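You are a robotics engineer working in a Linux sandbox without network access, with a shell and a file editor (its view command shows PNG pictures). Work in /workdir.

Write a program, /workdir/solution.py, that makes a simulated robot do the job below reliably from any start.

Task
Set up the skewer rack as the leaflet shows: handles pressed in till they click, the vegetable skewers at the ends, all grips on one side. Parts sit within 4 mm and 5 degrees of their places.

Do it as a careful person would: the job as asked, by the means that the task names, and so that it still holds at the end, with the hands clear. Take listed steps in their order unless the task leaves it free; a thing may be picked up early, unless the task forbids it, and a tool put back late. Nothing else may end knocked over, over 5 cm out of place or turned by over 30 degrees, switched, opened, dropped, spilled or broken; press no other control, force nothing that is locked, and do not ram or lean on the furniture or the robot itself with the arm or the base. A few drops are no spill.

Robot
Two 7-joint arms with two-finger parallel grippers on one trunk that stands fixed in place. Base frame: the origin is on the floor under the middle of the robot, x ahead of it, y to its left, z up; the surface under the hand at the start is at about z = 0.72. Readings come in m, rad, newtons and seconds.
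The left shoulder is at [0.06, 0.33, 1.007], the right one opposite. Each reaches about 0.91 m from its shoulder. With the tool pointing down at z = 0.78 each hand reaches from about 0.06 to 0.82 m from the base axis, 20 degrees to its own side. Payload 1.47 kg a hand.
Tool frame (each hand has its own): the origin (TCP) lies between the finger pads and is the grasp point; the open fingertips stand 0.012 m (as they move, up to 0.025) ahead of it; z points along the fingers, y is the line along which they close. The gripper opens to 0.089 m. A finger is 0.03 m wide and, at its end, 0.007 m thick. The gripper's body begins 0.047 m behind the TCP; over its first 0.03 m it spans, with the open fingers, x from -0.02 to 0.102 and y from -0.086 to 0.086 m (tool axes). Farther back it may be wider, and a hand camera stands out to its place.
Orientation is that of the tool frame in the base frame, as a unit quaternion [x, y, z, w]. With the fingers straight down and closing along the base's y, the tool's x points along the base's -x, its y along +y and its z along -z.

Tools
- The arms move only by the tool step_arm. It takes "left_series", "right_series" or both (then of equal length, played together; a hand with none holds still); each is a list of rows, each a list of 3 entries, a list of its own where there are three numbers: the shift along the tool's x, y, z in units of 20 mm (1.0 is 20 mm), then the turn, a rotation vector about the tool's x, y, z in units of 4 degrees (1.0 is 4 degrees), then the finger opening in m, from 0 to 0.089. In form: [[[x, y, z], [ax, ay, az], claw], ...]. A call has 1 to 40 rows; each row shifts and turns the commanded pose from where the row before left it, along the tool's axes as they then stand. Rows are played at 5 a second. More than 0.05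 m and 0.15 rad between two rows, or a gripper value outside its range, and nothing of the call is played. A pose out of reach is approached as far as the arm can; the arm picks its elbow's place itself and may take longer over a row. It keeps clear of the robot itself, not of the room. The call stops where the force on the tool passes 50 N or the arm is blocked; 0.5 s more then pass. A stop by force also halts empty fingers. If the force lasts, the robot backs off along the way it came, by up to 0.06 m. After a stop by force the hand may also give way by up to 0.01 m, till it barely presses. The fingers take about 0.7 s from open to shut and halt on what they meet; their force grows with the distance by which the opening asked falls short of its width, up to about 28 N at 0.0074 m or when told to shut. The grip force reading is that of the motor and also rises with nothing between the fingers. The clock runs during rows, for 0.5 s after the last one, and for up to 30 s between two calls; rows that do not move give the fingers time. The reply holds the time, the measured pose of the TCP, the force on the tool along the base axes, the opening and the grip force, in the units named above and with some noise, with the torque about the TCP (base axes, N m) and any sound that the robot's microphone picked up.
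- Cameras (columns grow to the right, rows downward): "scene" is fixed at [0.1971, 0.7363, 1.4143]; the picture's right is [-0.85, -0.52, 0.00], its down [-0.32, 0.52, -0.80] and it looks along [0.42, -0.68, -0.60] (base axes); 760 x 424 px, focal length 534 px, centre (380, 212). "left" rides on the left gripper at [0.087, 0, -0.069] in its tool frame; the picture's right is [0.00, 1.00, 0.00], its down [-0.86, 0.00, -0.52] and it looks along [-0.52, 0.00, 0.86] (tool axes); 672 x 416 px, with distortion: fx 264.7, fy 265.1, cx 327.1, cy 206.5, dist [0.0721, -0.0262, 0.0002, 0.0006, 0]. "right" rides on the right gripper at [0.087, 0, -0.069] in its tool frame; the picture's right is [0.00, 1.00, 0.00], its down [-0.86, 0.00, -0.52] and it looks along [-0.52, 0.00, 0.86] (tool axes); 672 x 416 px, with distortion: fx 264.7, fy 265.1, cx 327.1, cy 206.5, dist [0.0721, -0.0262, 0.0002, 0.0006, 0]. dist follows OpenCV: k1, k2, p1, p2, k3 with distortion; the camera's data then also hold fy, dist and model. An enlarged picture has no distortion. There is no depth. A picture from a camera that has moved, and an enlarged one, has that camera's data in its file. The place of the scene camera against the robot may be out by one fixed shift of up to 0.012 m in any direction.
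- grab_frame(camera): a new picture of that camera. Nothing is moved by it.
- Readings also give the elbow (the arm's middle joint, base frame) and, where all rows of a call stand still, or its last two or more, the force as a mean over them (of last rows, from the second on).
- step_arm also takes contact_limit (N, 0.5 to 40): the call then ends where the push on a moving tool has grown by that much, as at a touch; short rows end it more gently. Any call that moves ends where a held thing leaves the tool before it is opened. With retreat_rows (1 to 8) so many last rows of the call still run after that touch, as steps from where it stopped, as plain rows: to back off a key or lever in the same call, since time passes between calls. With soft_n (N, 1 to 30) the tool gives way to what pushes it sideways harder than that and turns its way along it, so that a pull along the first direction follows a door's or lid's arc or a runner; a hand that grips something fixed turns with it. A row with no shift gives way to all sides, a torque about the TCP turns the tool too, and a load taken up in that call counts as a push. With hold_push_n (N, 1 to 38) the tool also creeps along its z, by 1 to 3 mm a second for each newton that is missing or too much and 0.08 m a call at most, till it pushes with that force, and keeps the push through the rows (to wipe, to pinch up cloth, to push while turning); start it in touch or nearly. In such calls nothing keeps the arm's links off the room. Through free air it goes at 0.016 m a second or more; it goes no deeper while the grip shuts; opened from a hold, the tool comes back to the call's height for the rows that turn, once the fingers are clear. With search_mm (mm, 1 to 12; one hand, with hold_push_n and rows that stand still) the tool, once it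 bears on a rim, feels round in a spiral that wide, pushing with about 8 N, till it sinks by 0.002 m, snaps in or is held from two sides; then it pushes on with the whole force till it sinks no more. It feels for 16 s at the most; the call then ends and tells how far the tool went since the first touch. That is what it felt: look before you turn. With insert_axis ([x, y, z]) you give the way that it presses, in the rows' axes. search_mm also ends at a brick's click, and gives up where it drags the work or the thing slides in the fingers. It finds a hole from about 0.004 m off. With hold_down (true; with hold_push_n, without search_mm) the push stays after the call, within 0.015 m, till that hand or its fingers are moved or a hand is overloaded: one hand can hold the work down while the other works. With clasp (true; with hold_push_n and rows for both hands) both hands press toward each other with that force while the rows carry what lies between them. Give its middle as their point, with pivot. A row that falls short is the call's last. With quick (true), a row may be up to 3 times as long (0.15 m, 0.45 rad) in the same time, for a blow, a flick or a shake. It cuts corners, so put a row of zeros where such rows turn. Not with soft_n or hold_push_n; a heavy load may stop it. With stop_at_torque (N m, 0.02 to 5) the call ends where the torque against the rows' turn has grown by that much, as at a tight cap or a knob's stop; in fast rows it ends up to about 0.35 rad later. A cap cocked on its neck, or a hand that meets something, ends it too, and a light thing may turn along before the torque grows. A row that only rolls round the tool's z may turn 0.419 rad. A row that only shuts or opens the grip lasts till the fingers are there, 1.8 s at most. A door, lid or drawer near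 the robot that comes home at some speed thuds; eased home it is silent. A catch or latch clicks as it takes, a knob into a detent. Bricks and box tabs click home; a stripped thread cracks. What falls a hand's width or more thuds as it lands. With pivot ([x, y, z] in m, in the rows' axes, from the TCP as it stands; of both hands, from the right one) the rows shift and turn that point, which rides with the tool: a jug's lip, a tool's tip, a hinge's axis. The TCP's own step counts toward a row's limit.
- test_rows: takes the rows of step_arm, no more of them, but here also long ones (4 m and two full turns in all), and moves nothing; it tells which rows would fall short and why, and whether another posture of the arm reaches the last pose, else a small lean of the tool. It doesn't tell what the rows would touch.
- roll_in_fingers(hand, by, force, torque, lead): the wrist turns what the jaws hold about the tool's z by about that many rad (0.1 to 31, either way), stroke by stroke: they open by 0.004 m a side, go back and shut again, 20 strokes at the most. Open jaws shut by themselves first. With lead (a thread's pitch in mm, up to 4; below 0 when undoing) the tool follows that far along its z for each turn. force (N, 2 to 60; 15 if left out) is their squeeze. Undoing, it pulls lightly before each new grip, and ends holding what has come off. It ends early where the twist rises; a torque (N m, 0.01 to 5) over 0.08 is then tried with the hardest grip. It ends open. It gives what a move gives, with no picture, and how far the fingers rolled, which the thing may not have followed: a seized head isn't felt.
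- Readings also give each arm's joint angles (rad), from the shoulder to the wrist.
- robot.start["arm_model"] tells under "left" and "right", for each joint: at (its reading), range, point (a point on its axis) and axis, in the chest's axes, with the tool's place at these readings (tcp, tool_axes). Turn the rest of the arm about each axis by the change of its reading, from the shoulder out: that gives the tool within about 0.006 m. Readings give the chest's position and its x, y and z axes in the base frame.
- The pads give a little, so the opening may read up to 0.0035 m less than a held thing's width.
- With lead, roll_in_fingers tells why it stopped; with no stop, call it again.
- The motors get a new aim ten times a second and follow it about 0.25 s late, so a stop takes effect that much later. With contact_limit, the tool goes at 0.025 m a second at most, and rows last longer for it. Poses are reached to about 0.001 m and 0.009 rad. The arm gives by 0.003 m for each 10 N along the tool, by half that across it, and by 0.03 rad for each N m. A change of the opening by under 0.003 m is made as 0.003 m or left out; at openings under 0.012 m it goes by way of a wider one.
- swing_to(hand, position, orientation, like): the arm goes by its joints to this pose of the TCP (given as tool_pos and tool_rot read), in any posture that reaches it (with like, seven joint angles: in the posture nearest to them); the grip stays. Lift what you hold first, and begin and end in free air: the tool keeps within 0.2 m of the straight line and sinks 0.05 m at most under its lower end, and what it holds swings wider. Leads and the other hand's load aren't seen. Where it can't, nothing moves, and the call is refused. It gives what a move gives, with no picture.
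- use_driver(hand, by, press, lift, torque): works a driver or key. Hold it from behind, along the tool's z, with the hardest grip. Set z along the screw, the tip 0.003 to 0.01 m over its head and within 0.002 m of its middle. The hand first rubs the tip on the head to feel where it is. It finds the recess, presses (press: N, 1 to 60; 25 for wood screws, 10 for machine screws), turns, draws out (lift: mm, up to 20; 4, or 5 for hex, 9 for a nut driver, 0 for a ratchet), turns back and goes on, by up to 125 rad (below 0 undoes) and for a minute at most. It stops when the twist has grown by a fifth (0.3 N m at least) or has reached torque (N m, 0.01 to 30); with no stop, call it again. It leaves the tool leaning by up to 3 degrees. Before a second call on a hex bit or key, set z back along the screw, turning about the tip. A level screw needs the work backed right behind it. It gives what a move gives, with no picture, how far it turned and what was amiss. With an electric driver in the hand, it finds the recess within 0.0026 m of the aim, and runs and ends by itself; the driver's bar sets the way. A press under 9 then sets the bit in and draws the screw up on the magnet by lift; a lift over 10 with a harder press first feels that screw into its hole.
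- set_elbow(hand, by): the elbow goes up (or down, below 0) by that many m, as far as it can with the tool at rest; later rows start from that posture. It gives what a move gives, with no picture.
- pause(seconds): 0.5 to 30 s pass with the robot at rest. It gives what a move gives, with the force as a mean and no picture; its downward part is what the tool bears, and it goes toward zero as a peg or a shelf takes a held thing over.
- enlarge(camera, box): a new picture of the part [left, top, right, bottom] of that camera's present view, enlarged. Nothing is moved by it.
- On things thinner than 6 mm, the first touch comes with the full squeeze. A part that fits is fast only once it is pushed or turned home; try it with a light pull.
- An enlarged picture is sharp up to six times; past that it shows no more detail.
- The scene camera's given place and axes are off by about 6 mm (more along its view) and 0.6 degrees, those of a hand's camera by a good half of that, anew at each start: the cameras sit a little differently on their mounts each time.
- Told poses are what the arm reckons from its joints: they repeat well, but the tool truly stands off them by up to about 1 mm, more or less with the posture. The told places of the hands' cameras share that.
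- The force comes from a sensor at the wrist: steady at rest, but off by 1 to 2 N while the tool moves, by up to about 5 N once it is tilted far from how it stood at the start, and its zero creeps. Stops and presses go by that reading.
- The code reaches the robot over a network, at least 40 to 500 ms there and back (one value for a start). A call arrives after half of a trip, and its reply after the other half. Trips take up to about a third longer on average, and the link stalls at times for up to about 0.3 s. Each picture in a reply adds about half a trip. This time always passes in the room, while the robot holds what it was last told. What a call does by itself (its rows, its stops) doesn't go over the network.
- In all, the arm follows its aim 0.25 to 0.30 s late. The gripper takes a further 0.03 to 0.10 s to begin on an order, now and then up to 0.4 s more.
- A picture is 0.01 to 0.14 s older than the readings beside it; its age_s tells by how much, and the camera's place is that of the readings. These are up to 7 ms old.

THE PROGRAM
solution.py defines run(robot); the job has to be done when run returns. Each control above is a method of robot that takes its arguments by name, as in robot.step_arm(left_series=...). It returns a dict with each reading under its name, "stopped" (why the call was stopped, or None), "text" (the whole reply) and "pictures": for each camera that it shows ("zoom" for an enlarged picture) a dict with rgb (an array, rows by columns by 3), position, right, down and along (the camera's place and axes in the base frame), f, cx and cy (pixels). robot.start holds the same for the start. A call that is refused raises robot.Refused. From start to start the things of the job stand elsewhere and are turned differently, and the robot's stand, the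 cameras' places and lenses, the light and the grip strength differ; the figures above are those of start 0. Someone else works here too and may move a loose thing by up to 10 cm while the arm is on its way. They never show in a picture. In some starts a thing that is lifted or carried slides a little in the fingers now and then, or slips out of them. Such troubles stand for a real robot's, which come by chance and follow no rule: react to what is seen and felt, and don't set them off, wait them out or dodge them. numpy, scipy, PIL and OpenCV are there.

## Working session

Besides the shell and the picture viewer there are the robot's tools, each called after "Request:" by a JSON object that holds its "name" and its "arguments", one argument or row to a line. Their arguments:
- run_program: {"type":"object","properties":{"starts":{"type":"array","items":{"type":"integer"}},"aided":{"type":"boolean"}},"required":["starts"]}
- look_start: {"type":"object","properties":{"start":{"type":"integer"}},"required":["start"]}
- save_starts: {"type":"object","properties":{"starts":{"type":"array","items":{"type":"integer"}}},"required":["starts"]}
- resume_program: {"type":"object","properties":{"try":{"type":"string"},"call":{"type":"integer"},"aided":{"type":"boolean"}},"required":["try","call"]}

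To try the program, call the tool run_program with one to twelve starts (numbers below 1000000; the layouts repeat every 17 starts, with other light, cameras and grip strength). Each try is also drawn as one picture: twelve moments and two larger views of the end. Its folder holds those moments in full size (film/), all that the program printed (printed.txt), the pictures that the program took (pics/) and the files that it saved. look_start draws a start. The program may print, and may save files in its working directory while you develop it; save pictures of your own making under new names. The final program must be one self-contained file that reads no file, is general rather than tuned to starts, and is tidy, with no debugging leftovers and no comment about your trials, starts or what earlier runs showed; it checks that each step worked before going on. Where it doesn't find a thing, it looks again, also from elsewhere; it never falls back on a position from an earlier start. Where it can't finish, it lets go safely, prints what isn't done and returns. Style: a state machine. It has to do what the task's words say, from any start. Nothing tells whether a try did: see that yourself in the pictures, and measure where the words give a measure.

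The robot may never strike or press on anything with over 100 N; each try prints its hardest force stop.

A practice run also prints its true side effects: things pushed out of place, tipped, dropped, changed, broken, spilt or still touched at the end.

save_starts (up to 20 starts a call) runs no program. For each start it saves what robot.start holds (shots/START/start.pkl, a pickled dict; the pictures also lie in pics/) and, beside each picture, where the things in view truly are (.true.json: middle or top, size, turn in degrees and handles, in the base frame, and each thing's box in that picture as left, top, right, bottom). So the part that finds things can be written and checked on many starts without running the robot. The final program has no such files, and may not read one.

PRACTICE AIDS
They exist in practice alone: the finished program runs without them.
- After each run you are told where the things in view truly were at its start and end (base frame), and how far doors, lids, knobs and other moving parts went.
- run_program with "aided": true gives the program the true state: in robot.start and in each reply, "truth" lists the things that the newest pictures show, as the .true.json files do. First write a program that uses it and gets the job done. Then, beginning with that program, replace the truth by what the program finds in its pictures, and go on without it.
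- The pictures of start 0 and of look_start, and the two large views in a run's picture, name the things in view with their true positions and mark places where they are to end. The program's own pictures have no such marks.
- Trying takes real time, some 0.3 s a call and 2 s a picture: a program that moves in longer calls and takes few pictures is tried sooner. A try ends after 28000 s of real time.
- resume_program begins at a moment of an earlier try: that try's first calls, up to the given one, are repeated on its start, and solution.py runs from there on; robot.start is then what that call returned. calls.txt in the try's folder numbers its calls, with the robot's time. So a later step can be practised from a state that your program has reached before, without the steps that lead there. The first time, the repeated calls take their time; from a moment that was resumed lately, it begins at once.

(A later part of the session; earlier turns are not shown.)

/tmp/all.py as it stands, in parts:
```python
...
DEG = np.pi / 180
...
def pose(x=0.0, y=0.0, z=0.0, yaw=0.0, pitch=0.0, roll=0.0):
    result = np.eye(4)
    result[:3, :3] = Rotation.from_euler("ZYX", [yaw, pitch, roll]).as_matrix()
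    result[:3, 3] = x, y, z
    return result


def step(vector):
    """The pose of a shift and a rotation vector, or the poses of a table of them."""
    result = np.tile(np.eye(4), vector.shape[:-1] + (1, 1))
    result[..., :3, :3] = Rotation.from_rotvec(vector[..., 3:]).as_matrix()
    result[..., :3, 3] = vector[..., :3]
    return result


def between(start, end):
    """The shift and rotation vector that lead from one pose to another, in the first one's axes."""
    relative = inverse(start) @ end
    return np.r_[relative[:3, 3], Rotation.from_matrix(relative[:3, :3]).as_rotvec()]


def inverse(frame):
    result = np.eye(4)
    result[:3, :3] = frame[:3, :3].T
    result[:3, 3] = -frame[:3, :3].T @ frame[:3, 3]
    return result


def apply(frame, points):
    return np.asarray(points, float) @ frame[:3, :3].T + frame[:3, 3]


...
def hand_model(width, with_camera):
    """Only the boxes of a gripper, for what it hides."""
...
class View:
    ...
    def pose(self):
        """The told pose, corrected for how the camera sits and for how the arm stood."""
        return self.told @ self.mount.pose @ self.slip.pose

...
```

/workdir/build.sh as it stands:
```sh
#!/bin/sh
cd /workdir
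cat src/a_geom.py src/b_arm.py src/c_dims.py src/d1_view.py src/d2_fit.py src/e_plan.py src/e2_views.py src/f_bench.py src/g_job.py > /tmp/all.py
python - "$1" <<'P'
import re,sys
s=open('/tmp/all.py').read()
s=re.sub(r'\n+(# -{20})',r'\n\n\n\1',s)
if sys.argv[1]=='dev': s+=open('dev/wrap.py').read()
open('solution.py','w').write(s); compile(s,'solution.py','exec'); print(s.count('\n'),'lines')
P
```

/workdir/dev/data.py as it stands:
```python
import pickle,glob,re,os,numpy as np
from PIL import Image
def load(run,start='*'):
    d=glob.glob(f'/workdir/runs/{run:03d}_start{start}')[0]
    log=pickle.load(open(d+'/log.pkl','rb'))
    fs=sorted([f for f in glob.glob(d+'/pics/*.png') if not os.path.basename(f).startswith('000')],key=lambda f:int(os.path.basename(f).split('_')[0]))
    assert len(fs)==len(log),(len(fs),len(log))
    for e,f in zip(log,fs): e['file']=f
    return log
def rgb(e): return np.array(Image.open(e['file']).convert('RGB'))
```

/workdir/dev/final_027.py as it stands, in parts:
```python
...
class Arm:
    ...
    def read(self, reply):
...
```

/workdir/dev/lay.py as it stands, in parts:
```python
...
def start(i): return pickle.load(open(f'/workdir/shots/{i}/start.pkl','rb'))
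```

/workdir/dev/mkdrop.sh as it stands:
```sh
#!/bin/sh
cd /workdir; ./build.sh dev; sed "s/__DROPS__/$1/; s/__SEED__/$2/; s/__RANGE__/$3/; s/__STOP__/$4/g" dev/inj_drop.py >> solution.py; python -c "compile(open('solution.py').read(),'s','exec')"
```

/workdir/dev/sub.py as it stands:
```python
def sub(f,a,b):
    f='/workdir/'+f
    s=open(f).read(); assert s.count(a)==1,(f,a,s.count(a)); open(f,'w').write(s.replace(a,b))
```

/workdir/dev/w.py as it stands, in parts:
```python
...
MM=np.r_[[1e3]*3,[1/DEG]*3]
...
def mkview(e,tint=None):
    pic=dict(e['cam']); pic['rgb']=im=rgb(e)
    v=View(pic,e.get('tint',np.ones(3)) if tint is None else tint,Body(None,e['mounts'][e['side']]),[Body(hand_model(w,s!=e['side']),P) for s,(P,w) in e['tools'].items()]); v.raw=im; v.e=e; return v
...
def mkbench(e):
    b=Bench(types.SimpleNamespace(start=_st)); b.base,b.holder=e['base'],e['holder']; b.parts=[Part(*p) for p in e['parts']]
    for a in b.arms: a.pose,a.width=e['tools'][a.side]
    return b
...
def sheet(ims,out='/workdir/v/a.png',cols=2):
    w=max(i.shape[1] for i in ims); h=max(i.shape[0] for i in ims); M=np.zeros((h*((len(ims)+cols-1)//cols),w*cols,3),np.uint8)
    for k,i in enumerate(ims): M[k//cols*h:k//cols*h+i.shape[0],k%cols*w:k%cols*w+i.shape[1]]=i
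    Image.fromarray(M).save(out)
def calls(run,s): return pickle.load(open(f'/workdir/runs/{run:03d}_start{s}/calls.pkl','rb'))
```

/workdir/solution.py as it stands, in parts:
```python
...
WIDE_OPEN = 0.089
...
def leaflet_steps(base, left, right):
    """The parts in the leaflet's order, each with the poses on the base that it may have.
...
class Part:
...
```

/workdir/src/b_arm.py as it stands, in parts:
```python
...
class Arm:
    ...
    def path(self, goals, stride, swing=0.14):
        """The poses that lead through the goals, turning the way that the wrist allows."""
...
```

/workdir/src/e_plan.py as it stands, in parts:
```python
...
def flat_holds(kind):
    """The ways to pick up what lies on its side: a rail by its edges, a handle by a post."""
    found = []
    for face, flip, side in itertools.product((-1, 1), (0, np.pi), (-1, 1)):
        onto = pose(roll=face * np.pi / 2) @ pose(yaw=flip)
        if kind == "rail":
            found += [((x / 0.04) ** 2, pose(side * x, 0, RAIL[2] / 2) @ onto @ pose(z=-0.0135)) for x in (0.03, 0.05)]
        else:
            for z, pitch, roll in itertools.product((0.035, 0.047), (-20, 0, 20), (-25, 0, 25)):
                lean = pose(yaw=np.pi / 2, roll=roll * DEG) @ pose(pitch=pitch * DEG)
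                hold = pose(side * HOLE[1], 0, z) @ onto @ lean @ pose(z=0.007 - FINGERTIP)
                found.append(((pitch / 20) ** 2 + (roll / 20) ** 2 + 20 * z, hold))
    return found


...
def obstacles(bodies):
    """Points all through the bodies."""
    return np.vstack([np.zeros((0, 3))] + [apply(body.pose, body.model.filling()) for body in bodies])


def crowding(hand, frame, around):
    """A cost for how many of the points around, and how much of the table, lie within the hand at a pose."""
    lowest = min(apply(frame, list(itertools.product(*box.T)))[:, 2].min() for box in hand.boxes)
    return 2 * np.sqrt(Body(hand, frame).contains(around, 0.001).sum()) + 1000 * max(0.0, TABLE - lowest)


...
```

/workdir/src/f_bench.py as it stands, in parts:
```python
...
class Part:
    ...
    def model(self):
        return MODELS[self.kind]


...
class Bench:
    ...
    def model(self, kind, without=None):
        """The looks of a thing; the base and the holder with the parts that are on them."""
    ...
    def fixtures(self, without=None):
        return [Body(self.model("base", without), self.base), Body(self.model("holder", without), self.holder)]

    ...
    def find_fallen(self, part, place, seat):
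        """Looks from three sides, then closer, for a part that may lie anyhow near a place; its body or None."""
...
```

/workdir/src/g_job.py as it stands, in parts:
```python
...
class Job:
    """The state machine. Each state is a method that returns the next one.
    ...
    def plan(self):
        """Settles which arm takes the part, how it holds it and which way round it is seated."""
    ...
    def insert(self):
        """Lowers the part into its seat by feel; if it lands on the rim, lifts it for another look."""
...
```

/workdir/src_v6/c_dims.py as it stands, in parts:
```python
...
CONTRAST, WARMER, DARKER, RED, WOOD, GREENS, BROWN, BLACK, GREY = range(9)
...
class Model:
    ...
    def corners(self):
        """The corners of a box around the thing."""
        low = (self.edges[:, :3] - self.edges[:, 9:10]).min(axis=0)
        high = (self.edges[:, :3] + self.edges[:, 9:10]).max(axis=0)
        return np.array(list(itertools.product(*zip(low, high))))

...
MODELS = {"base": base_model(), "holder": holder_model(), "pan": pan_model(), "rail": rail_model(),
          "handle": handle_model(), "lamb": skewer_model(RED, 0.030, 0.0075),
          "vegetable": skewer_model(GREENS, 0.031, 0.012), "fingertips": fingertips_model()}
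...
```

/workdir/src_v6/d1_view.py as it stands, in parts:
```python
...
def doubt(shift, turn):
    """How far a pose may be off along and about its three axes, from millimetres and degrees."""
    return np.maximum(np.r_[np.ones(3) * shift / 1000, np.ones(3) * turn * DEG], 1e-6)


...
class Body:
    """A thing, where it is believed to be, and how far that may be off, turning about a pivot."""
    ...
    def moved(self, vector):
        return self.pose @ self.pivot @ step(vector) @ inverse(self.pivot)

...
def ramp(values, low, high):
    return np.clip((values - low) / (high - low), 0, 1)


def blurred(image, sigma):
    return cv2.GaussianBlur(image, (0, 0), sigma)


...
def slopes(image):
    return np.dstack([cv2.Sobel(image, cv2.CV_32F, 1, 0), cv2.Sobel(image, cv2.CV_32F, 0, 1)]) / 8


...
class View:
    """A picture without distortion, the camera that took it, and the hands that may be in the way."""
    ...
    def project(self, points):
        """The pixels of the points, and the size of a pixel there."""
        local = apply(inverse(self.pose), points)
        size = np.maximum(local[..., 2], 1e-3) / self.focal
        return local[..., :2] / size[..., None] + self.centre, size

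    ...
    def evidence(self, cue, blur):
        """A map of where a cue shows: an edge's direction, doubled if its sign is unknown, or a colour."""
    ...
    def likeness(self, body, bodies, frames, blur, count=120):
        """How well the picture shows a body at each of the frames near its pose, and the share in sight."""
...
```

```bash
cd /workdir && cat src/d1_view.py; cat > /tmp/v.py <<'E'
import sys; sys.path.insert(0,'/workdir/dev')
from w import *
L=load(31,80)
ks=[k for k in range(len(L)) if L[k]['tag']=='seek']
sheet([cv2.resize(rgb(L[k]),None,fx=0.8,fy=0.8) for k in (48,49,50,ks[-3],ks[-2],ks[-1])],cols=3)
E
python /tmp/v.py
```

```text
# ------------------------------------------------------------------------------------- pictures

def doubt(shift, turn):
    """How far a pose may be off along and about its three axes, from millimetres and degrees."""
    return np.maximum(np.r_[np.ones(3) * shift / 1000, np.ones(3) * turn * DEG], 1e-6)


SURE = doubt(0, 0)


class Body:
    """A thing, where it is believed to be, and how far that may be off, turning about a pivot."""

    def __init__(self, model, frame, spread=SURE, pivot=(0, 0, 0)):
        self.model, self.pose, self.guess = model, frame, frame
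        self.spread, self.pivot = spread, pose(*pivot)

    def corners(self):
        return apply(self.pose, self.model.corners)

    def points(self):
        return apply(self.pose, self.model.edges[:, :3])

    def contains(self, points, margin):
        """Which of the points lie in one of its boxes, grown by the margin."""
        local, boxes = apply(inverse(self.pose), points)[:, None], self.model.boxes
        return ((local > boxes[:, 0] - margin) & (local < boxes[:, 1] + margin)).all(axis=2).any(axis=1)

    def departure(self):
        return between(self.guess @ self.pivot, self.pose @ self.pivot)

    def moved(self, vector):
        return self.pose @ self.pivot @ step(vector) @ inverse(self.pivot)

    def leverage(self, points, normals):
        """How far each kind of move carries the points along their normals."""
        local = inverse(self.pose @ self.pivot)
        normals = normals @ local[:3, :3].T
        return np.c_[normals, np.cross(apply(local, points), normals)]


def hidden(points, eye, bodies):
    """Which of the points lie behind a box of the bodies, seen from the eye."""
    result = np.zeros(len(points), bool)
    for body in bodies:
        local = inverse(body.pose)
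        starts, end = apply(local, points)[:, None], apply(local, eye)
        rays = np.where(abs(end - starts) < 1e-9, 1e-9, end - starts)
        enter = (body.model.boxes[:, 0] + 0.0009 - starts) / rays
        leave = (body.model.boxes[:, 1] - 0.0009 - starts) / rays
        first, last = np.minimum(enter, leave).max(axis=2), np.maximum(enter, leave).min(axis=2)
        result |= (np.maximum(first, 0) < np.minimum(last, 1)).any(axis=1)
    return result


def ramp(values, low, high):
    return np.clip((values - low) / (high - low), 0, 1)


def blurred(image, sigma):
    return cv2.GaussianBlur(image, (0, 0), sigma)


def rarity(directions):
    """Weights that add up to 1 and favour the rare ones among directions, given as complex numbers."""
    weights = 1 / (np.sum(np.outer(directions, directions.conj()).real ** 8, axis=1) + 0.1 * len(directions))
    return weights / max(weights.sum(), 1e-9)


def slopes(image):
    return np.dstack([cv2.Sobel(image, cv2.CV_32F, 1, 0), cv2.Sobel(image, cv2.CV_32F, 0, 1)]) / 8


def sample(image, pixels):
    """The image's values at a table of pixels; nothing outside it."""
    return np.atleast_3d(cv2.remap(image, pixels.astype(np.float32), None, cv2.INTER_LINEAR))


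class View:
    """A picture without distortion, the camera that took it, and the hands that may be in the way."""

    def __init__(self, picture, tint, mount, hands):
        self.told = np.eye(4)
        self.told[:3, :3] = Rotation.from_matrix(np.c_[picture["right"], picture["down"], picture["along"]]).as_matrix()
        self.told[:3, 3] = picture["position"]
        self.mount, self.slip, self.hands = mount, Body(None, np.eye(4)), hands
        self.focal, self.centre = picture["f"], np.array([picture["cx"], picture["cy"]])
        self.rgb = blurred(np.minimum(picture["rgb"] / (255 * tint), 1 / tint.max()).astype(np.float32), 0.7)
        self.size = np.array(self.rgb.shape[1::-1])
        total = self.rgb.sum(axis=2)
        self.darkness = -np.sqrt(total)
        self.warmth = 2 * (self.rgb[..., 0] - self.rgb[..., 2]) / (total + 0.25)
        self.slopes = np.dstack([slopes(self.warmth), slopes(self.darkness)])
        self.cache = {}

    @property
    def pose(self):
        """The told pose, corrected for how the camera sits and for how the arm stood."""
        return self.told @ self.mount.pose @ self.slip.pose

    def shift(self, seen, known):
        """Corrects the camera's pose so that a thing seen at one pose appears at the known one."""
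        self.slip.pose = self.slip.pose @ inverse(self.pose) @ known @ inverse(seen) @ self.pose

    def project(self, points):
        """The pixels of the points, and the size of a pixel there."""
        local = apply(inverse(self.pose), points)
        size = np.maximum(local[..., 2], 1e-3) / self.focal
        return local[..., :2] / size[..., None] + self.centre, size

    def shows(self, points, bodies):
        pixels, size = self.project(points)
        inside = ((pixels > 3) & (pixels < self.size - 4)).all(axis=1) & (size * self.focal > 0.02)
        inside[inside] = ~hidden(points[inside], self.pose[:3, 3], [*bodies, *self.hands])
        return inside

    def colours(self, points):
        """The picture's colours at those of the points that it shows."""
        return sample(self.rgb, self.project(points[self.shows(points, [])])[0][None])[0]

    def outline(self, body):
        """The points of a body's edges that face the right way, their outward normals, cues and scatters."""
        edges, turn = body.model.edges, body.pose[:3, :3].T
        axes, tangents = apply(body.pose, edges[:, :3]), edges[:, 3:6] @ turn
        across = np.cross(tangents, unit(self.pose[:3, 3] - axes))
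        clear = np.tile(np.linalg.norm(across, axis=1) > 0.25, 2)
        edges, axes, normals = np.tile(edges, (2, 1)), np.tile(axes, (2, 1)), unit(np.vstack([across, -across]))
        keep = clear & (np.sum(normals * (edges[:, 6:9] @ turn), axis=1) > edges[:, 10] - 1e-3)
        return (axes + edges[:, 9:10] * normals)[keep], normals[keep], edges[keep, 11].astype(int), edges[keep, 12]

    def directions(self, normals):
        """The normals of edges as they lie in the picture."""
        return unit(normals @ self.pose[:3, :2])

    def measure(self, body, bodies, reach):
        """Looks across a body's visible outline for the nearest clear edges.

        Gives the outline's points and normals, the edges' distances and clearness, and the noise.
        """
        outline = self.outline(body)
        points, normals, cues, scatter = (values[self.shows(outline[0], bodies)] for values in outline)
        if not len(points):
            return points, normals, scatter, scatter, scatter
        pixel = self.project(points)[1]
        noise = np.hypot(scatter, 0.5 * pixel)
        reach = np.maximum(reach, 3 * noise)
        count = int(np.clip(1.4 * np.max(reach / pixel), 6, 60))
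        steps, stride = np.arange(-count - 1, count + 2), reach / count
        across = points[:, None] + (stride[:, None] * steps)[..., None] * normals[:, None]
        values = sample(self.slopes, self.project(across)[0])
        direction = self.directions(normals)[:, None]
        warmer, darker = -np.sum(values[..., :2] * direction, axis=2), -np.sum(values[..., 2:] * direction, axis=2)
        response = np.choose(cues[:, None], [np.hypot(warmer, darker), warmer, darker])
        before, middle, after = response[:, :-2], response[:, 1:-1], response[:, 2:]
        peaks = np.where((middle >= before) & (middle > after), np.maximum(middle, 0), 0)
        best = np.arange(len(points)), np.argmax(np.sqrt(peaks) * np.exp(-(steps[1:-1] / count) ** 2), axis=1)
        fraction = (after - before)[best] / np.maximum(2 * (2 * middle - before - after)[best], 1e-9)
        distance = (steps[1:-1][best[1]] + np.clip(fraction, -0.5, 0.5)) * stride
        return points, normals, distance, ramp(peaks[best], 0.006, 0.025), noise

    def evidence(self, cue, blur):
        """A map of where a cue shows: an edge's direction, doubled if its sign is unknown, or a colour."""
        if (cue, blur) not in self.cache:
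            if blur:
                found = blurred(self.evidence(cue, 0), blur) * (max(1, blur / 1.5) if cue < RED else 1)
            elif cue in COLOURS:
                hsv = cv2.cvtColor(self.rgb, cv2.COLOR_RGB2HSV)
                hsv[..., 0] = (hsv[..., 0] + 180) % 360 - 180
                (low, high), soft = np.array(COLOURS[cue], np.float32).T, np.array([4, 0.07, 0.07], np.float32)
                found = np.dstack([ramp(np.minimum(hsv - low, high - hsv) / soft, -1, 1).min(axis=2)] * 2)
            else:
                warmer, darker = np.moveaxis(-self.slopes.view(np.complex64), 2, 0)
                found = [warmer ** 2 + darker ** 2, warmer, darker][cue]
                found = found / (abs(found) + [0.02 ** 2, 0.02, 0.02][cue])
                found = np.dstack([found.real, found.imag])
            self.cache[cue, blur] = found
        return self.cache[cue, blur]

    def witnesses(self, body, bodies, count):
        """Points of a body that the picture should show, their cues and weights, and the share in sight.

        An edge's weight holds its direction as a complex number. Rare directions and colours weigh more.
        """
        points, normals, cues, _ = self.outline(body)
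        shown = np.flatnonzero(self.shows(points, bodies) if bodies else np.ones(len(points)))
        share = len(shown) / len(points)
        shown = shown[np.linspace(0, len(shown) - 1, min(count, len(shown))).astype(int)]
        directions = self.directions(normals[shown]) @ (1, 1j)
        patches = apply(body.pose, body.model.patches[:, :3])
        seen = self.shows(patches, [other for other in bodies if other is not body]) if bodies else slice(None)
        colours = body.model.patches[seen, 3].astype(int)
        tints = 1 / (np.sum(colours[:, None] == colours, axis=1) + 2)
        tints *= 0.3 / max(tints.sum(), 0.6)
        directions *= np.where(cues[shown] == CONTRAST, directions, 1) * rarity(directions) * (1 - tints.sum())
        return np.vstack([points[shown], patches[seen]]), np.r_[cues[shown], colours], np.r_[directions, tints], share

    def likeness(self, body, bodies, frames, blur, count=120):
        """How well the picture shows a body at each of the frames near its pose, and the share in sight."""
        points, cues, weights, share = self.witnesses(body, bodies, count)
        points = np.c_[apply(inverse(body.pose), points), np.ones(len(points))]
        local = (inverse(self.pose) @ frames)[:, :3].astype(np.float32) @ points.T.astype(np.float32)
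        offsets = self.focal * local[:, :2] / np.maximum(local[:, 2:], 1e-3)
        pixels = np.moveaxis(offsets, 1, 2) + self.centre.astype(np.float32)
        blur = np.clip(2.0 ** np.round(np.log2(blur / self.project(body.corners().mean(axis=0))[1])), 1, 16)
        scores = np.zeros(len(frames))
        for cue in np.unique(cues):
            values, weight = sample(self.evidence(cue, blur), pixels[:, cues == cue]), weights[cues == cue]
            way = weight / abs(weight)
            scores += np.minimum(values[..., 0] * way.real + values[..., 1] * way.imag, 1) @ abs(weight)
        return scores, share

    def agreement(self, body, bodies):
        """How closely a body's outline lies on the picture's edges; what is out of sight counts for little."""
        _, normals, distance, clearness, noise = self.measure(body, bodies, 0.003)
        closeness = rarity(self.directions(normals) @ (1, 1j)) @ (clearness * np.exp(-0.35 * (distance / noise) ** 2))
        scores, share = self.likeness(body, bodies, body.pose[None], 0.0005)
        return share * (0.6 * closeness + 0.4 * scores[0]) + (1 - share) * 0.22
```

View /workdir/v/a.png

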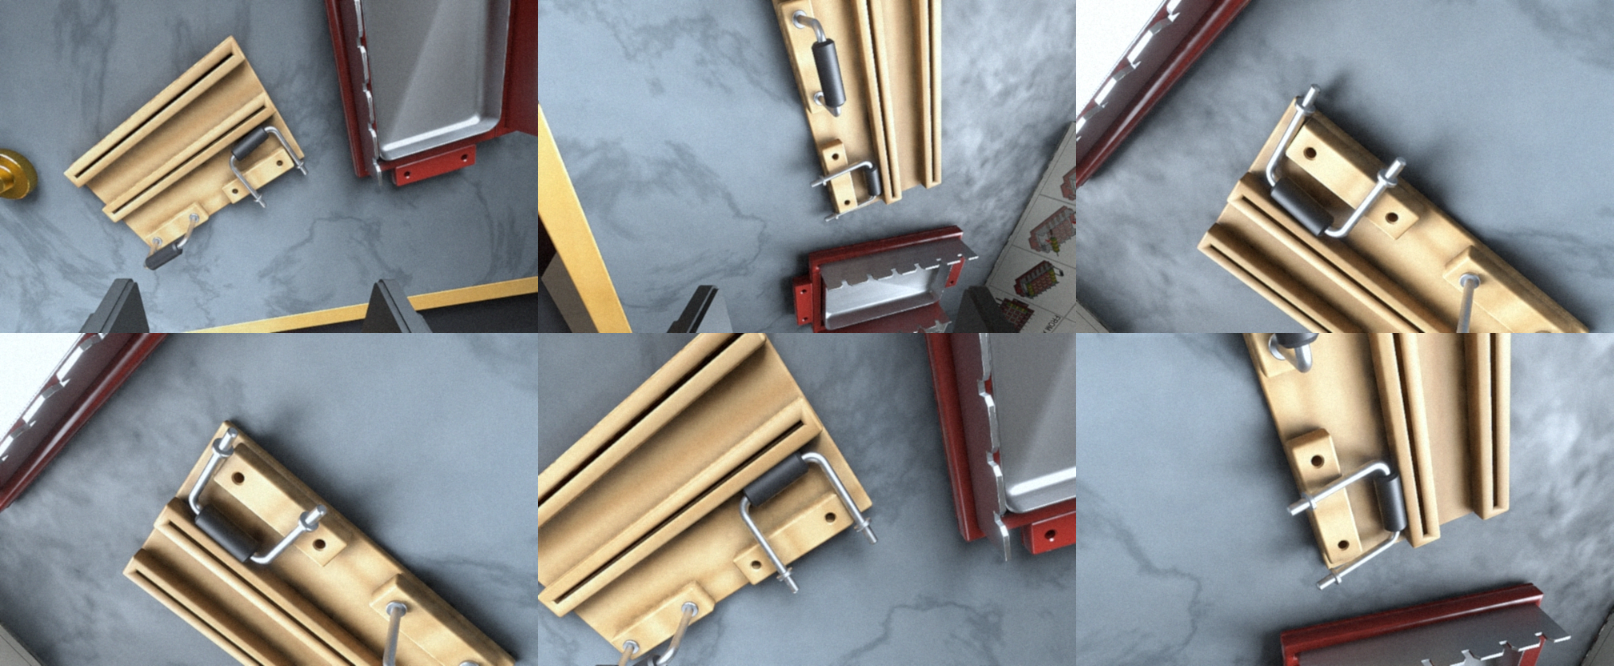

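```bash
cd /workdir && cat > dev/mem.py <<'E'
import sys,time,resource; sys.path.insert(0,'/workdir/dev')
from w import *
run,s,k=map(int,sys.argv[1:4])
L=load(run,s); e=L[k]; b=mkbench(e); print(e['tag'],e['kind'],'rss0',resource.getrusage(0).ru_maxrss//1024)
it=iter(range(k,k+6)); V=[]
def look_down(*a,**kw):
    v=mkview(L[next(it)]); V.append(v); return v
b.look_down=look_down
part=[p for p in b.parts if p.kind==e['kind'] and np.allclose(p.pose,e['part'])][0]
t=time.process_time(); body=b.find_fallen(part,e['last_seen'] if e['last_seen'] is not None else apply(part.pose,part.model.middle),e['seat'])
print('cpu %.0f'%(time.process_time()-t),'peak MB',resource.getrusage(0).ru_maxrss//1024,'cache',[len(v.cache) for v in V],sum(x.nbytes for v in V for x in v.cache.values())>>20,V[0].rgb.shape,sorted(V[-1].cache))
print(between(L[k+5]['found'],body.pose)*MM)
E
python dev/mem.py 30 69 86 & python dev/mem.py 31 80 45; wait
python - <<'E'
import sys; sys.path.insert(0,'/workdir/dev')
from w import *
C=calls(31,80)
def P(r,a='left'):
    F=np.eye(4); F[:3,:3]=Rotation.from_quat(r[a+'_tool_rot']).as_matrix(); F[:3,3]=r[a+'_tool_pos']; return F
for i,(n,k,r) in enumerate(C):
    if i>125 and k.get('contact_limit') and r.get('stopped'):
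        F=P(C[i-1][2])
        for row in k['left_series']: F=F@step(np.r_[np.array(row[0])*0.02,np.array(row[1])*4*DEG])
        print(i,'short %.1f'%((P(r)[2,3]-F[2,3])*1e3),r['left_wrist_force'],r['stopped'][40:140])
E
```

```text
survey handle rss0 88
cpu 52 peak MB 427 cache [15, 18, 15, 12, 12, 15] 258 (416, 672, 3) [(np.int64(0), 0), (np.int64(0), np.float64(1.0)), (np.int64(0), np.float64(2.0)), (np.int64(0), np.float64(4.0)), (np.int64(0), np.float64(8.0)), (np.int64(2), 0), (np.int64(2), np.float64(1.0)), (np.int64(2), np.float64(2.0)), (np.int64(2), np.float64(4.0)), (np.int64(2), np.float64(8.0)), (np.int64(7), 0), (np.int64(7), np.float64(1.0)), (np.int64(7), np.float64(2.0)), (np.int64(7), np.float64(4.0)), (np.int64(7), np.float64(8.0))]
survey lamb rss0 88
cpu 89 peak MB 491 cache [20, 20, 20, 16, 16, 22] 311 (416, 672, 3) [(np.int64(0), 0), (np.int64(0), np.float64(1.0)), (np.int64(0), np.float64(2.0)), (np.int64(0), np.float64(4.0)), (np.int64(0), np.float64(8.0)), (np.int64(1), 0), (np.int64(1), np.float64(1.0)), (np.int64(1), np.float64(2.0)), (np.int64(1), np.float64(4.0)), (np.int64(1), np.float64(8.0)), (np.int64(3), 0), (np.int64(3), np.float64(1.0)), (np.int64(3), np.float64(2.0)), (np.int64(3), np.float64(4.0)), (np.int64(3), np.float64(8.0)), (np.int64(5), 0), (np.int64(5), np.float64(1.0)), (np.int64(6), 0), (np.int64(6), np.float64(1.0)), (np.int64(6), np.float64(2.0)), (np.int64(6), np.float64(4.0)), (np.int64(6), np.float64(8.0))]
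153 short 6.5 [0.5, 0.6, 1.4] on the tool changed by as much as was asked; the commanded pose now lies on the row's line, as far a
180 short 6.6 [-0.3, 0.2, 1.4] on the tool changed by as much as was asked; the commanded pose now lies on the row's line, as far a
207 short 5.9 [0.3, 0.7, 2.0] on the tool changed by as much as was asked; the commanded pose now lies on the row's line, as far a
234 short 4.3 [0.5, 0.4, 1.6] on the tool changed by as much as was asked; the commanded pose now lies on the row's line, as far a
261 short 3.9 [1.0, 0.0, 1.3] on the tool changed by as much as was asked; the commanded pose now lies on the row's line, as far a
295 short 5.8 [0.7, -0.5, 1.7] on the tool changed by as much as was asked; the commanded pose now lies on the row's line, as far a
322 short 8.0 [0.6, -1.1, 0.5] on the tool changed by as much as was asked; the commanded pose now lies on the row's line, as far a
349 short 6.8 [0.9, -1.5, 1.0] on the tool changed by as much as was asked; the commanded pose now lies on the row's line, as far aTraceback (most recent call last):
  File "/workdir/dev/mem.py", line 12, in <module>
    print(between(L[k+5]['found'],body.pose)*MM)
                  ~~~~~~^^^^^^^^^
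KeyError: 'found'
Traceback (most recent call last):
  File "/workdir/dev/mem.py", line 12, in <module>
    print(between(L[k+5]['found'],body.pose)*MM)
                  ~~~~~~^^^^^^^^^
KeyError: 'found'
```

```bash
cd /workdir && sed -n '/^def handle_model/,/^def skewer_model/p' src/c_dims.py; sed -n '/^def hand_model/,$p' src/c_dims.py; grep -n "darkness\|warmth" src/*.py; cp -r src src_v7; cat > /tmp/ed.py <<'E'
import sys; sys.path.insert(0,'dev')
from sub import sub
sub('src/d1_view.py','''        """A map of where a cue shows: an edge's direction, doubled if its sign is unknown, or a colour."""
        if (cue, blur) not in self.cache:
            if blur:
                found = blurred(self.evidence(cue, 0), blur) * (max(1, blur / 1.5) if cue < RED else 1)
''','''        """A map of where a cue shows: an edge's direction, doubled if its sign is unknown, or a colour.

        Its pixels lie half the blur apart, and one at least.
        """
        if (cue, blur) not in self.cache:
            if blur > 1:
                found = blurred(self.evidence(cue, 1), np.sqrt(blur ** 2 - 1))[::blur // 2, ::blur // 2]
                found = found * (blur / 1.5 if cue < RED else 1)
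''')
sub('src/d1_view.py','''                found = np.dstack([ramp(np.minimum(hsv - low, high - hsv) / soft, -1, 1).min(axis=2)] * 2)
''','''                found = blurred(ramp(np.minimum(hsv - low, high - hsv) / soft, -1, 1).min(axis=2), 1)
''')
sub('src/d1_view.py','''                found = np.dstack([found.real, found.imag])
''','''                found = blurred(np.dstack([found.real, found.imag]), 1)
''')
sub('src/d1_view.py','''        blur = np.clip(2.0 ** np.round(np.log2(blur / self.project(body.corners().mean(axis=0))[1])), 1, 16)
        scores = np.zeros(len(frames))
''','''        blur = 2 ** int(np.clip(np.round(np.log2(blur / self.project(body.corners().mean(axis=0))[1])), 0, 4))
        pixels, scores = pixels / max(1, blur // 2), np.zeros(len(frames))
''')
sub('src/d1_view.py','values[..., 1] * way.imag','values[..., -1] * way.imag')
sub('src/d1_view.py','''        self.darkness = -np.sqrt(total)
        self.warmth = 2 * (self.rgb[..., 0] - self.rgb[..., 2]) / (total + 0.25)
        self.slopes = np.dstack([slopes(self.warmth), slopes(self.darkness)])
''','''        warmth, darkness = 2 * (self.rgb[..., 0] - self.rgb[..., 2]) / (total + 0.25), -np.sqrt(total)
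        self.slopes = np.dstack([slopes(warmth), slopes(darkness)])
''')
E
python /tmp/ed.py; cat > /tmp/c.py <<'E'
import sys; sys.path.insert(0,'/workdir/dev')
from w import *
import w as W
O=sys.modules.setdefault('old',types.ModuleType('old')); exec(open('/workdir/dev/final_027.py').read(),O.__dict__)
L=load(30,69); rng=np.random.default_rng(0)
for k in (20,40,58,60,89,90):
    e=L[k]; out=[]
    if e['kind'] is None: continue
    for kind,P in (('base',e['base']),(e['kind'],e['part'])):
        pic=dict(e['cam']); pic['rgb']=rgb(e)
        for blur in (0.0005,0.002,0.004,0.007):
            S=[]; mv=rng.normal(size=(300,6))*doubt(blur*1500,blur*500)
            for M in (O,W):
                v=M.View(pic,e['tint'],M.Body(None,e['mounts'][e['side']]),[]); b=M.Body(M.MODELS[kind],P); S.append(v.likeness(b,[b],b.moved(mv),blur)[0])
            out.append('%.4f'%abs(S[0]-S[1]).max())
    print(k,e['tag'],e['kind'],out,{x.dtype for x in v.cache.values()})
E
python /tmp/c.py; python - <<'E'
import sys; sys.path.insert(0,'/workdir/dev')
from w import *
for r,s in ((30,69),(31,80)):
    L=load(r,s); print([k for k,e in enumerate(L) if 'found' in e])
E
```

```text
def handle_model():
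    model, top, bend = Model(), HANDLE_GRIP_HEIGHT, 0.008
    model.rod((-0.019, 0, top), (0.019, 0, top), 0.008, DARKER, spacing=0.004)
    model.box((-0.021, -0.0065, top - 0.0065), (0.021, 0.0065, top + 0.0065))
    model.paint(np.linspace(-0.017, 0.017, 6), [0], [top], BLACK)
    for side in (-1, 1):
        foot = side * HOLE[1] * X
        model.ring(np.array([side * 0.018, 0, top]), side * X, 0.005, DARKER, 1, radius=0.003, scatter=0.0005)
        model.rod(foot + 0.002 * Z, foot + 0.012 * Z, 0.003, CONTRAST, spacing=0.004)
        model.rod(foot + 0.017 * Z, foot + (top - bend) * Z, 0.003, CONTRAST, spacing=0.004)
        model.ring(foot + 0.013 * Z, Z, 0.006, CONTRAST, -1)
        model.ring(foot + 0.0155 * Z, Z, 0.006, CONTRAST, 1)
        model.box(foot + (-0.0028, -0.0028, 0), foot + (0.0028, 0.0028, top - bend))
        model.box(foot + (-0.0052, -0.0052, 0.0125), foot + (0.0052, 0.0052, 0.016))
        arc = [foot + (side * bend * (np.cos(turn) - 1), 0, top + bend * (np.sin(turn) - 1))
               for turn in np.linspace(0, np.pi / 3, 3)]
        for start, end in itertools.pairwise(arc):
            model.rod(start, end, 0.003, CONTRAST, scatter=0.0006)
    return model


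def skewer_model(colour, pitch, slice_width):
def hand_model(width, with_camera):
    """Only the boxes of a gripper, for what it hides."""
    model, tip = Model(), FINGERTIP + 0.001 - 1.55 * width ** 2
    for side in (-1, 1):
        model.box((-0.017, side * (width / 2 - 0.001), tip - 0.042), (0.017, side * (width / 2 + 0.010), tip))
        model.box((-0.019, side * width / 2, -0.06), (0.019, side * (width / 2 + 0.019), tip - 0.028))
        model.box((-0.020, -side * 0.002, -0.10), (0.020, side * (width / 2 + 0.042), -0.042))
    if with_camera:
        model.box((-0.040, -0.052, -0.32), (0.040, 0.052, -0.06))
        model.box((0.070, -0.021, -0.108), (0.120, 0.021, -0.057))
        model.box((0.030, -0.009, -0.18), (0.110, 0.009, -0.09))
    return model


def fingertips_model():
    """The tips of the wide open fingers, as their own hand's camera sees them."""
    model, inner, outer = Model(), WIDE_OPEN / 2, WIDE_OPEN / 2 + 0.0079
    for side in (-1, 1):
        for start, end, outward in (((0.015, inner + 0.002, 0.0105), (0.015, outer - 0.001, 0.0105), X + Z),
                                    ((0.015, outer, 0.0085), (0.015, outer, -0.0055), X + Y),
                                    ((0.011, inner, 0.0102), (-0.011, inner, 0.0102), Z - Y),
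                                    ((-0.014, inner, 0.007), (-0.014, inner, -0.017), -X - Y)):
            start, end, outward = np.array([start, end, outward]) * (1, side, 1)
            model.edge(start, end, CONTRAST, outward, spacing=length(end - start) / 7)
    return model


MODELS = {"base": base_model(), "holder": holder_model(), "pan": pan_model(), "rail": rail_model(),
          "handle": handle_model(), "lamb": skewer_model(RED, 0.030, 0.0075),
          "vegetable": skewer_model(GREENS, 0.031, 0.012), "fingertips": fingertips_model()}
STOWED = {"rail": [pose(0, y, 0.006) for y in (0.002, 0.057)],       # where the holder keeps its parts
          "handle": [pose(x, -0.056, 0.007) for x in (-0.06, 0.06)]}


src/d1_view.py:91:        self.darkness = -np.sqrt(total)
src/d1_view.py:92:        self.warmth = 2 * (self.rgb[..., 0] - self.rgb[..., 2]) / (total + 0.25)
src/d1_view.py:93:        self.slopes = np.dstack([slopes(self.warmth), slopes(self.darkness)])
20 align pan ['0.0000', '0.0038', '0.0051', '0.0059', '0.0000', '0.0000', '0.0000', '0.0000'] set()
40 carry handle ['0.0000', '0.0050', '0.0113', '0.0097', '0.0000', '0.0000', '0.0058', '0.0333'] {dtype('float32')}
60 approach lamb ['0.0000', '0.1490', '0.1912', '0.1707', '0.0000', '0.0329', '0.0315', '0.0417'] {dtype('float32')}
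89 seek lamb ['0.0000', '0.0000', '0.0036', '0.0048', '0.0000', '0.0000', '0.0051', '0.0129'] {dtype('float32')}
90 seek lamb ['0.0000', '0.0000', '0.0026', '0.0045', '0.0000', '0.0000', '0.0000', '0.0000'] set()
[70, 73, 90, 93, 100, 103, 110, 113]
[49, 52, 59, 62, 69, 72, 79, 82, 89, 92, 102, 105, 112, 115, 122, 125]
```

```bash
cd /workdir && sed -i "s/print(between(L\[k+5\]\['found'\],body.pose)\*MM)/print(between(L[k+5]['found'],body.pose)*MM)/" dev/mem.py; (python dev/mem.py 30 69 88 | cut -c1-110) & python dev/mem.py 31 80 47 | cut -c1-110; wait
cat > /tmp/ed.py <<'E'
import sys; sys.path.insert(0,'dev')
from sub import sub
sub('src/e_plan.py','''a rail by its edges, a handle by a post."""''','''a rail by its edges, a handle by a post or a pin."""''')
sub('src/e_plan.py','''            for z, pitch, roll in itertools.product((0.035, 0.047), (-20, 0, 20), (-25, 0, 25)):
''','''            places = ((0.7, 0.035), (1.0, 0.047), (2.5, -0.005))
            for (cost, z), pitch, roll in itertools.product(places, (-20, 0, 20), (-25, 0, 25)):
''')
sub('src/e_plan.py','found.append(((pitch / 20) ** 2 + (roll / 20) ** 2 + 20 * z, hold))','found.append((cost + (pitch / 20) ** 2 + (roll / 20) ** 2, hold))')
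E
python /tmp/ed.py; cat > /tmp/p.py <<'E'
import sys; sys.path.insert(0,'/workdir/dev')
from w import *
L=load(31,80)
for k in (52,105):
    e=L[k]; b=mkbench(e); j=Job.__new__(Job); j.bench=b; j.misses=[]; j.relay=None
    j.steps=[(e['kind'],[e['seat'],e['seat']@pose(yaw=np.pi)])]; j.part=[p for p in b.parts if p.kind==e['kind'] and p.fallen is not None and np.allclose(p.pose,e['part'])][0]; j.part.fallen=True; j.part.pose=e['found']
    print('handle in holder',between(b.holder,e['found'])[:3]*1e3, (inverse(b.holder)@e['found'])[:3,:3].round(2).tolist())
    for _ in range(5):
        j.plan(); g=j.part.pose@j.hold; print(k,j.worker.side,j.hold[:3,3]*1e3,j.hold[:3,2],j.hold[:3,0],'crowd %.1f'%crowding(hand_model(0.018,True),g,obstacles(b.fixtures(j.part)))); j.misses.append(g)
E
python /tmp/p.py; grep -n "" runs/031_start80/calls.txt | sed -n '124,129p;264,268p' | cut -c1-120
```

```text
seek handle rss0 88
cpu 56 peak MB 234 cache [12, 12, 12, 12, 12, 12] 73 (416, 672, 3) [(np.int64(0), 1), (np.int64(0), 2), (np.in
[ 0.1 -0.1  0.  -0.1 -0.  -0.1]
seek lamb rss0 88
cpu 85 peak MB 255 cache [16, 16, 16, 16, 16, 17] 89 (416, 672, 3) [(np.int64(0), 1), (np.int64(0), 2), (np.in
[-0.   0.  -0.  -0.2 -0.1 -0. ]
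handle in holder [ 79.8 -87.3  17.3] [[-0.98, 0.19, -0.06], [-0.06, -0.01, 1.0], [0.19, 0.98, 0.02]]
52 left [30. 18. -5.] [ 0. -1.  0.] [0. 0. 1.] crowd 0.0
52 left [30. 18. -5.] [ 0. -1.  0.] [-0. -0. -1.] crowd 0.0
52 left [30.  16.9  1.2] [-0.  -0.9 -0.3] [ 0.  -0.3  0.9] crowd 0.0
52 left [30.  16.9  1.2] [-0.  -0.9 -0.3] [-0.   0.3 -0.9] crowd 0.0
52 left [37.6 16.3 -5. ] [-0.4 -0.9  0. ] [0. 0. 1.] crowd 0.0
handle in holder [ 75.9 -82.2  30.7] [[-1.0, 0.07, -0.0], [0.01, 0.2, 0.98], [0.07, 0.98, -0.2]]
105 left [30. 18. -5.] [ 0. -1.  0.] [0. 0. 1.] crowd 0.0
105 left [-30.  18.  -5.] [ 0. -1.  0.] [0. 0. 1.] crowd 0.0
105 left [-30.  18.  -5.] [ 0. -1.  0.] [-0. -0. -1.] crowd 0.0
105 left [-30.   16.9   1.2] [-0.  -0.9 -0.3] [ 0.  -0.3  0.9] crowd 0.0
105 left [30.  16.9  1.2] [-0.  -0.9 -0.3] [ 0.  -0.3  0.9] crowd 0.0
124:124 208.5 s step_arm
125:125 209.9 s step_arm
126:126 211.5 s pause
127:127 211.6 s grab_frame
128:128 211.8 s grab_frame
129:129 211.9 s grab_frame
264:264 818.5 s step_arm
265:265 819.7 s step_arm
266:266 821.5 s pause
267:267 821.9 s grab_frame
268:268 822.3 s grab_frame
```

```bash
cd /workdir && cat > dev/inj_resume.py <<'E'


# ---- restore the state of an earlier try
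def _inject(job,tap):
    L=pickle.load(open('/workdir/runs/__RUN__/log.pkl','rb')); e=L[__K__]
    st=pickle.load(open('/workdir/shots/0/start.pkl','rb')); tap.start=dict(tap.start); tap.start['pictures']=st['pictures']
    for a in ('left','right'): tap.start[a+'_joint angles']=st[a+'_joint angles']
    def calibrate(self):
        b=self.bench; b.base,b.holder,b.calibrated=e['base'],e['holder'],True; b.parts=[Part(*p) for p in e['parts']]
        for a in b.arms:
            b.mounts[a]=Body(None,e['mounts'][a.side]); b.tints[a]=[x for x in L[:__K__] if x.get('side')==a.side and 'tint' in x][-1]['tint']
            a.read(tap.pause(seconds=0.5)); a.opening=min(a.width+0.02,WIDE_OPEN)
        self.steps=leaflet_steps(b.base,*b.arms)
        for p in b.parts:
            if p.seat is not None: p.seat=[s for _,S in self.steps for s in S if np.allclose(s,p.seat)][0]
            elif p.kind==e['kind'] and np.allclose(p.pose,e['part']): p.fallen,p.lost,p.origin=True,e['last_seen'],p.pose
        self.worker=getattr(b,e['worker']); return self.recover
    Job.calibrate=calibrate; choose0=Job.choose; n=[]
    def choose(self):
        n.append(len(self.todo)); return self.finish if n[-1]<n[0] else choose0(self)
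    Job.choose=choose
E
cat > dev/mkres.sh <<'E'
#!/bin/sh
cd /workdir; ./build.sh dev; sed "s/__RUN__/$1/; s/__K__/$2/g" dev/inj_resume.py >> solution.py; python -c "compile(open('solution.py').read(),'s','exec')"
E
sh dev/mkres.sh 031_start80 47
```

```text
2001 lines
```

Request:
{"name": "resume_program", "arguments": {
  "try": "031_start80",
  "call": 126,
  "aided": true
}}

```text
start 80: the program ran to its end; ended at 435 s after 88 calls; force stops 0; side effects: none; picture: runs/032_start80/film.png
truly, at the start (base frame, m): skewer rack base middle [0.588, 0.051, 0.731], turned -174.0 degrees; drip pan middle [0.73, 0.301, 0.733], turned -86.0 degrees; notched rail middle [0.52, 0.308, 0.756], turned -69.0 degrees; notched rail middle [0.571, 0.328, 0.756], turned -69.0 degrees; vegetable skewer middle [0.652, -0.159, 0.737], turned -86.0 degrees; lamb skewer middle [0.65, -0.118, 0.737], turned -88.0 degrees; lamb skewer middle [0.654, -0.2, 0.737], turned -87.0 degrees; lamb skewer middle [0.659, -0.323, 0.737], turned -88.0 degrees; lamb skewer middle [0.655, -0.241, 0.737], turned -86.0 degrees; vegetable skewer middle [0.657, -0.282, 0.737], turned -87.0 degrees; rack handle middle [0.444, 0.343, 0.765], turned 21.0 degrees; rack handle middle [0.488, 0.232, 0.765], turned 21.0 degrees; rail holder middle [0.518, 0.308, 0.73], turned -69.0 degrees; skewer platter middle [0.657, -0.22, 0.725], turned -87.0 degrees
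truly, at the end (base frame, m): skewer rack base middle [0.588, 0.051, 0.731], turned -174.0 degrees; drip pan middle [0.589, 0.053, 0.741], turned -174.0 degrees; notched rail middle [0.595, -0.02, 0.758], turned -174.0 degrees; notched rail middle [0.581, 0.122, 0.758], turned -174.0 degrees; vegetable skewer middle [0.652, -0.159, 0.737], turned -86.0 degrees; lamb skewer middle [0.65, -0.118, 0.737], turned -88.0 degrees; lamb skewer middle [0.654, -0.2, 0.737], turned -87.0 degrees; lamb skewer middle [0.659, -0.323, 0.737], turned -88.0 degrees; lamb skewer middle [0.655, -0.241, 0.737], turned -86.0 degrees; vegetable skewer middle [0.657, -0.282, 0.737], turned -87.0 degrees; rack handle middle [0.444, 0.344, 0.765], turned 21.0 degrees; rack handle middle [0.715, 0.065, 0.767], turned 6.0 degrees; rail holder middle [0.518, 0.309, 0.73], turned -69.0 degrees; press lid middle [0.55, 0.51, 0.737], turned -90.0 degrees; press spindle middle [0.66, 0.52, 0.772], turned -90.0 degrees; skewer platter middle [0.657, -0.22, 0.725], turned -87.0 degrees
```

```bash
cd /workdir && grep -v "track\|surveyed\|^survey t\|search base" runs/032_start80/out.txt | cut -c1-170 | head -24; sh dev/mkdrop.sh "{'handle':2}" 77 "(0.1,0.42)" "'lamb'"
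```

```text
recover t=214 call 2 
seek t=233 call 11 handle
    #4 likeliest 0.48 err [1.3 1.2 0.4] yaw 89.7 tilt 88.8/90 cpu 23
    #7 likeliest 0.48 err [1.3 1.1 0.4] yaw 89.7 tilt 88.3/90 cpu 55
  reach t=286 call 23 
     left relay True hold [30. 18. -5.] [ 0. -1.  0.] tilt 11
  grasp t=323 call 25 
     width 0.006
  hand_over t=334 call 30 
     width 0.0152
    #15 measure 0.59 moved [ 0.7 -0.   0.8 -0.   0.1 -0.1] err [ 0.9  0.1 -0.1] yaw -0.6 tilt 0.1/0 | base err [0.1 1.4 0. ] yaw -0.2 til
  insert t=371 call 53 
     height 1.4 push [-0.2  0.1  0.1] -> press
  press t=379 call 58 
     height -0.7 push [ 1.9 -0.7  2. ] -> let_go
finish t=415 call 79 
Not in place: handle, lamb skewer, lamb skewer, lamb skewer, lamb skewer, vegetable skewer, vegetable skewer
JUDGE BAD p2.2 r0.3/0/2 r0.3 h1.5 h255.8 l-166.0/86/0 l-168.3/86/0 l-177.2/86/0 l-191.7/86/0 v-210.1/88/0 v-242.5/88/0
cpu 60
2001 lines
```

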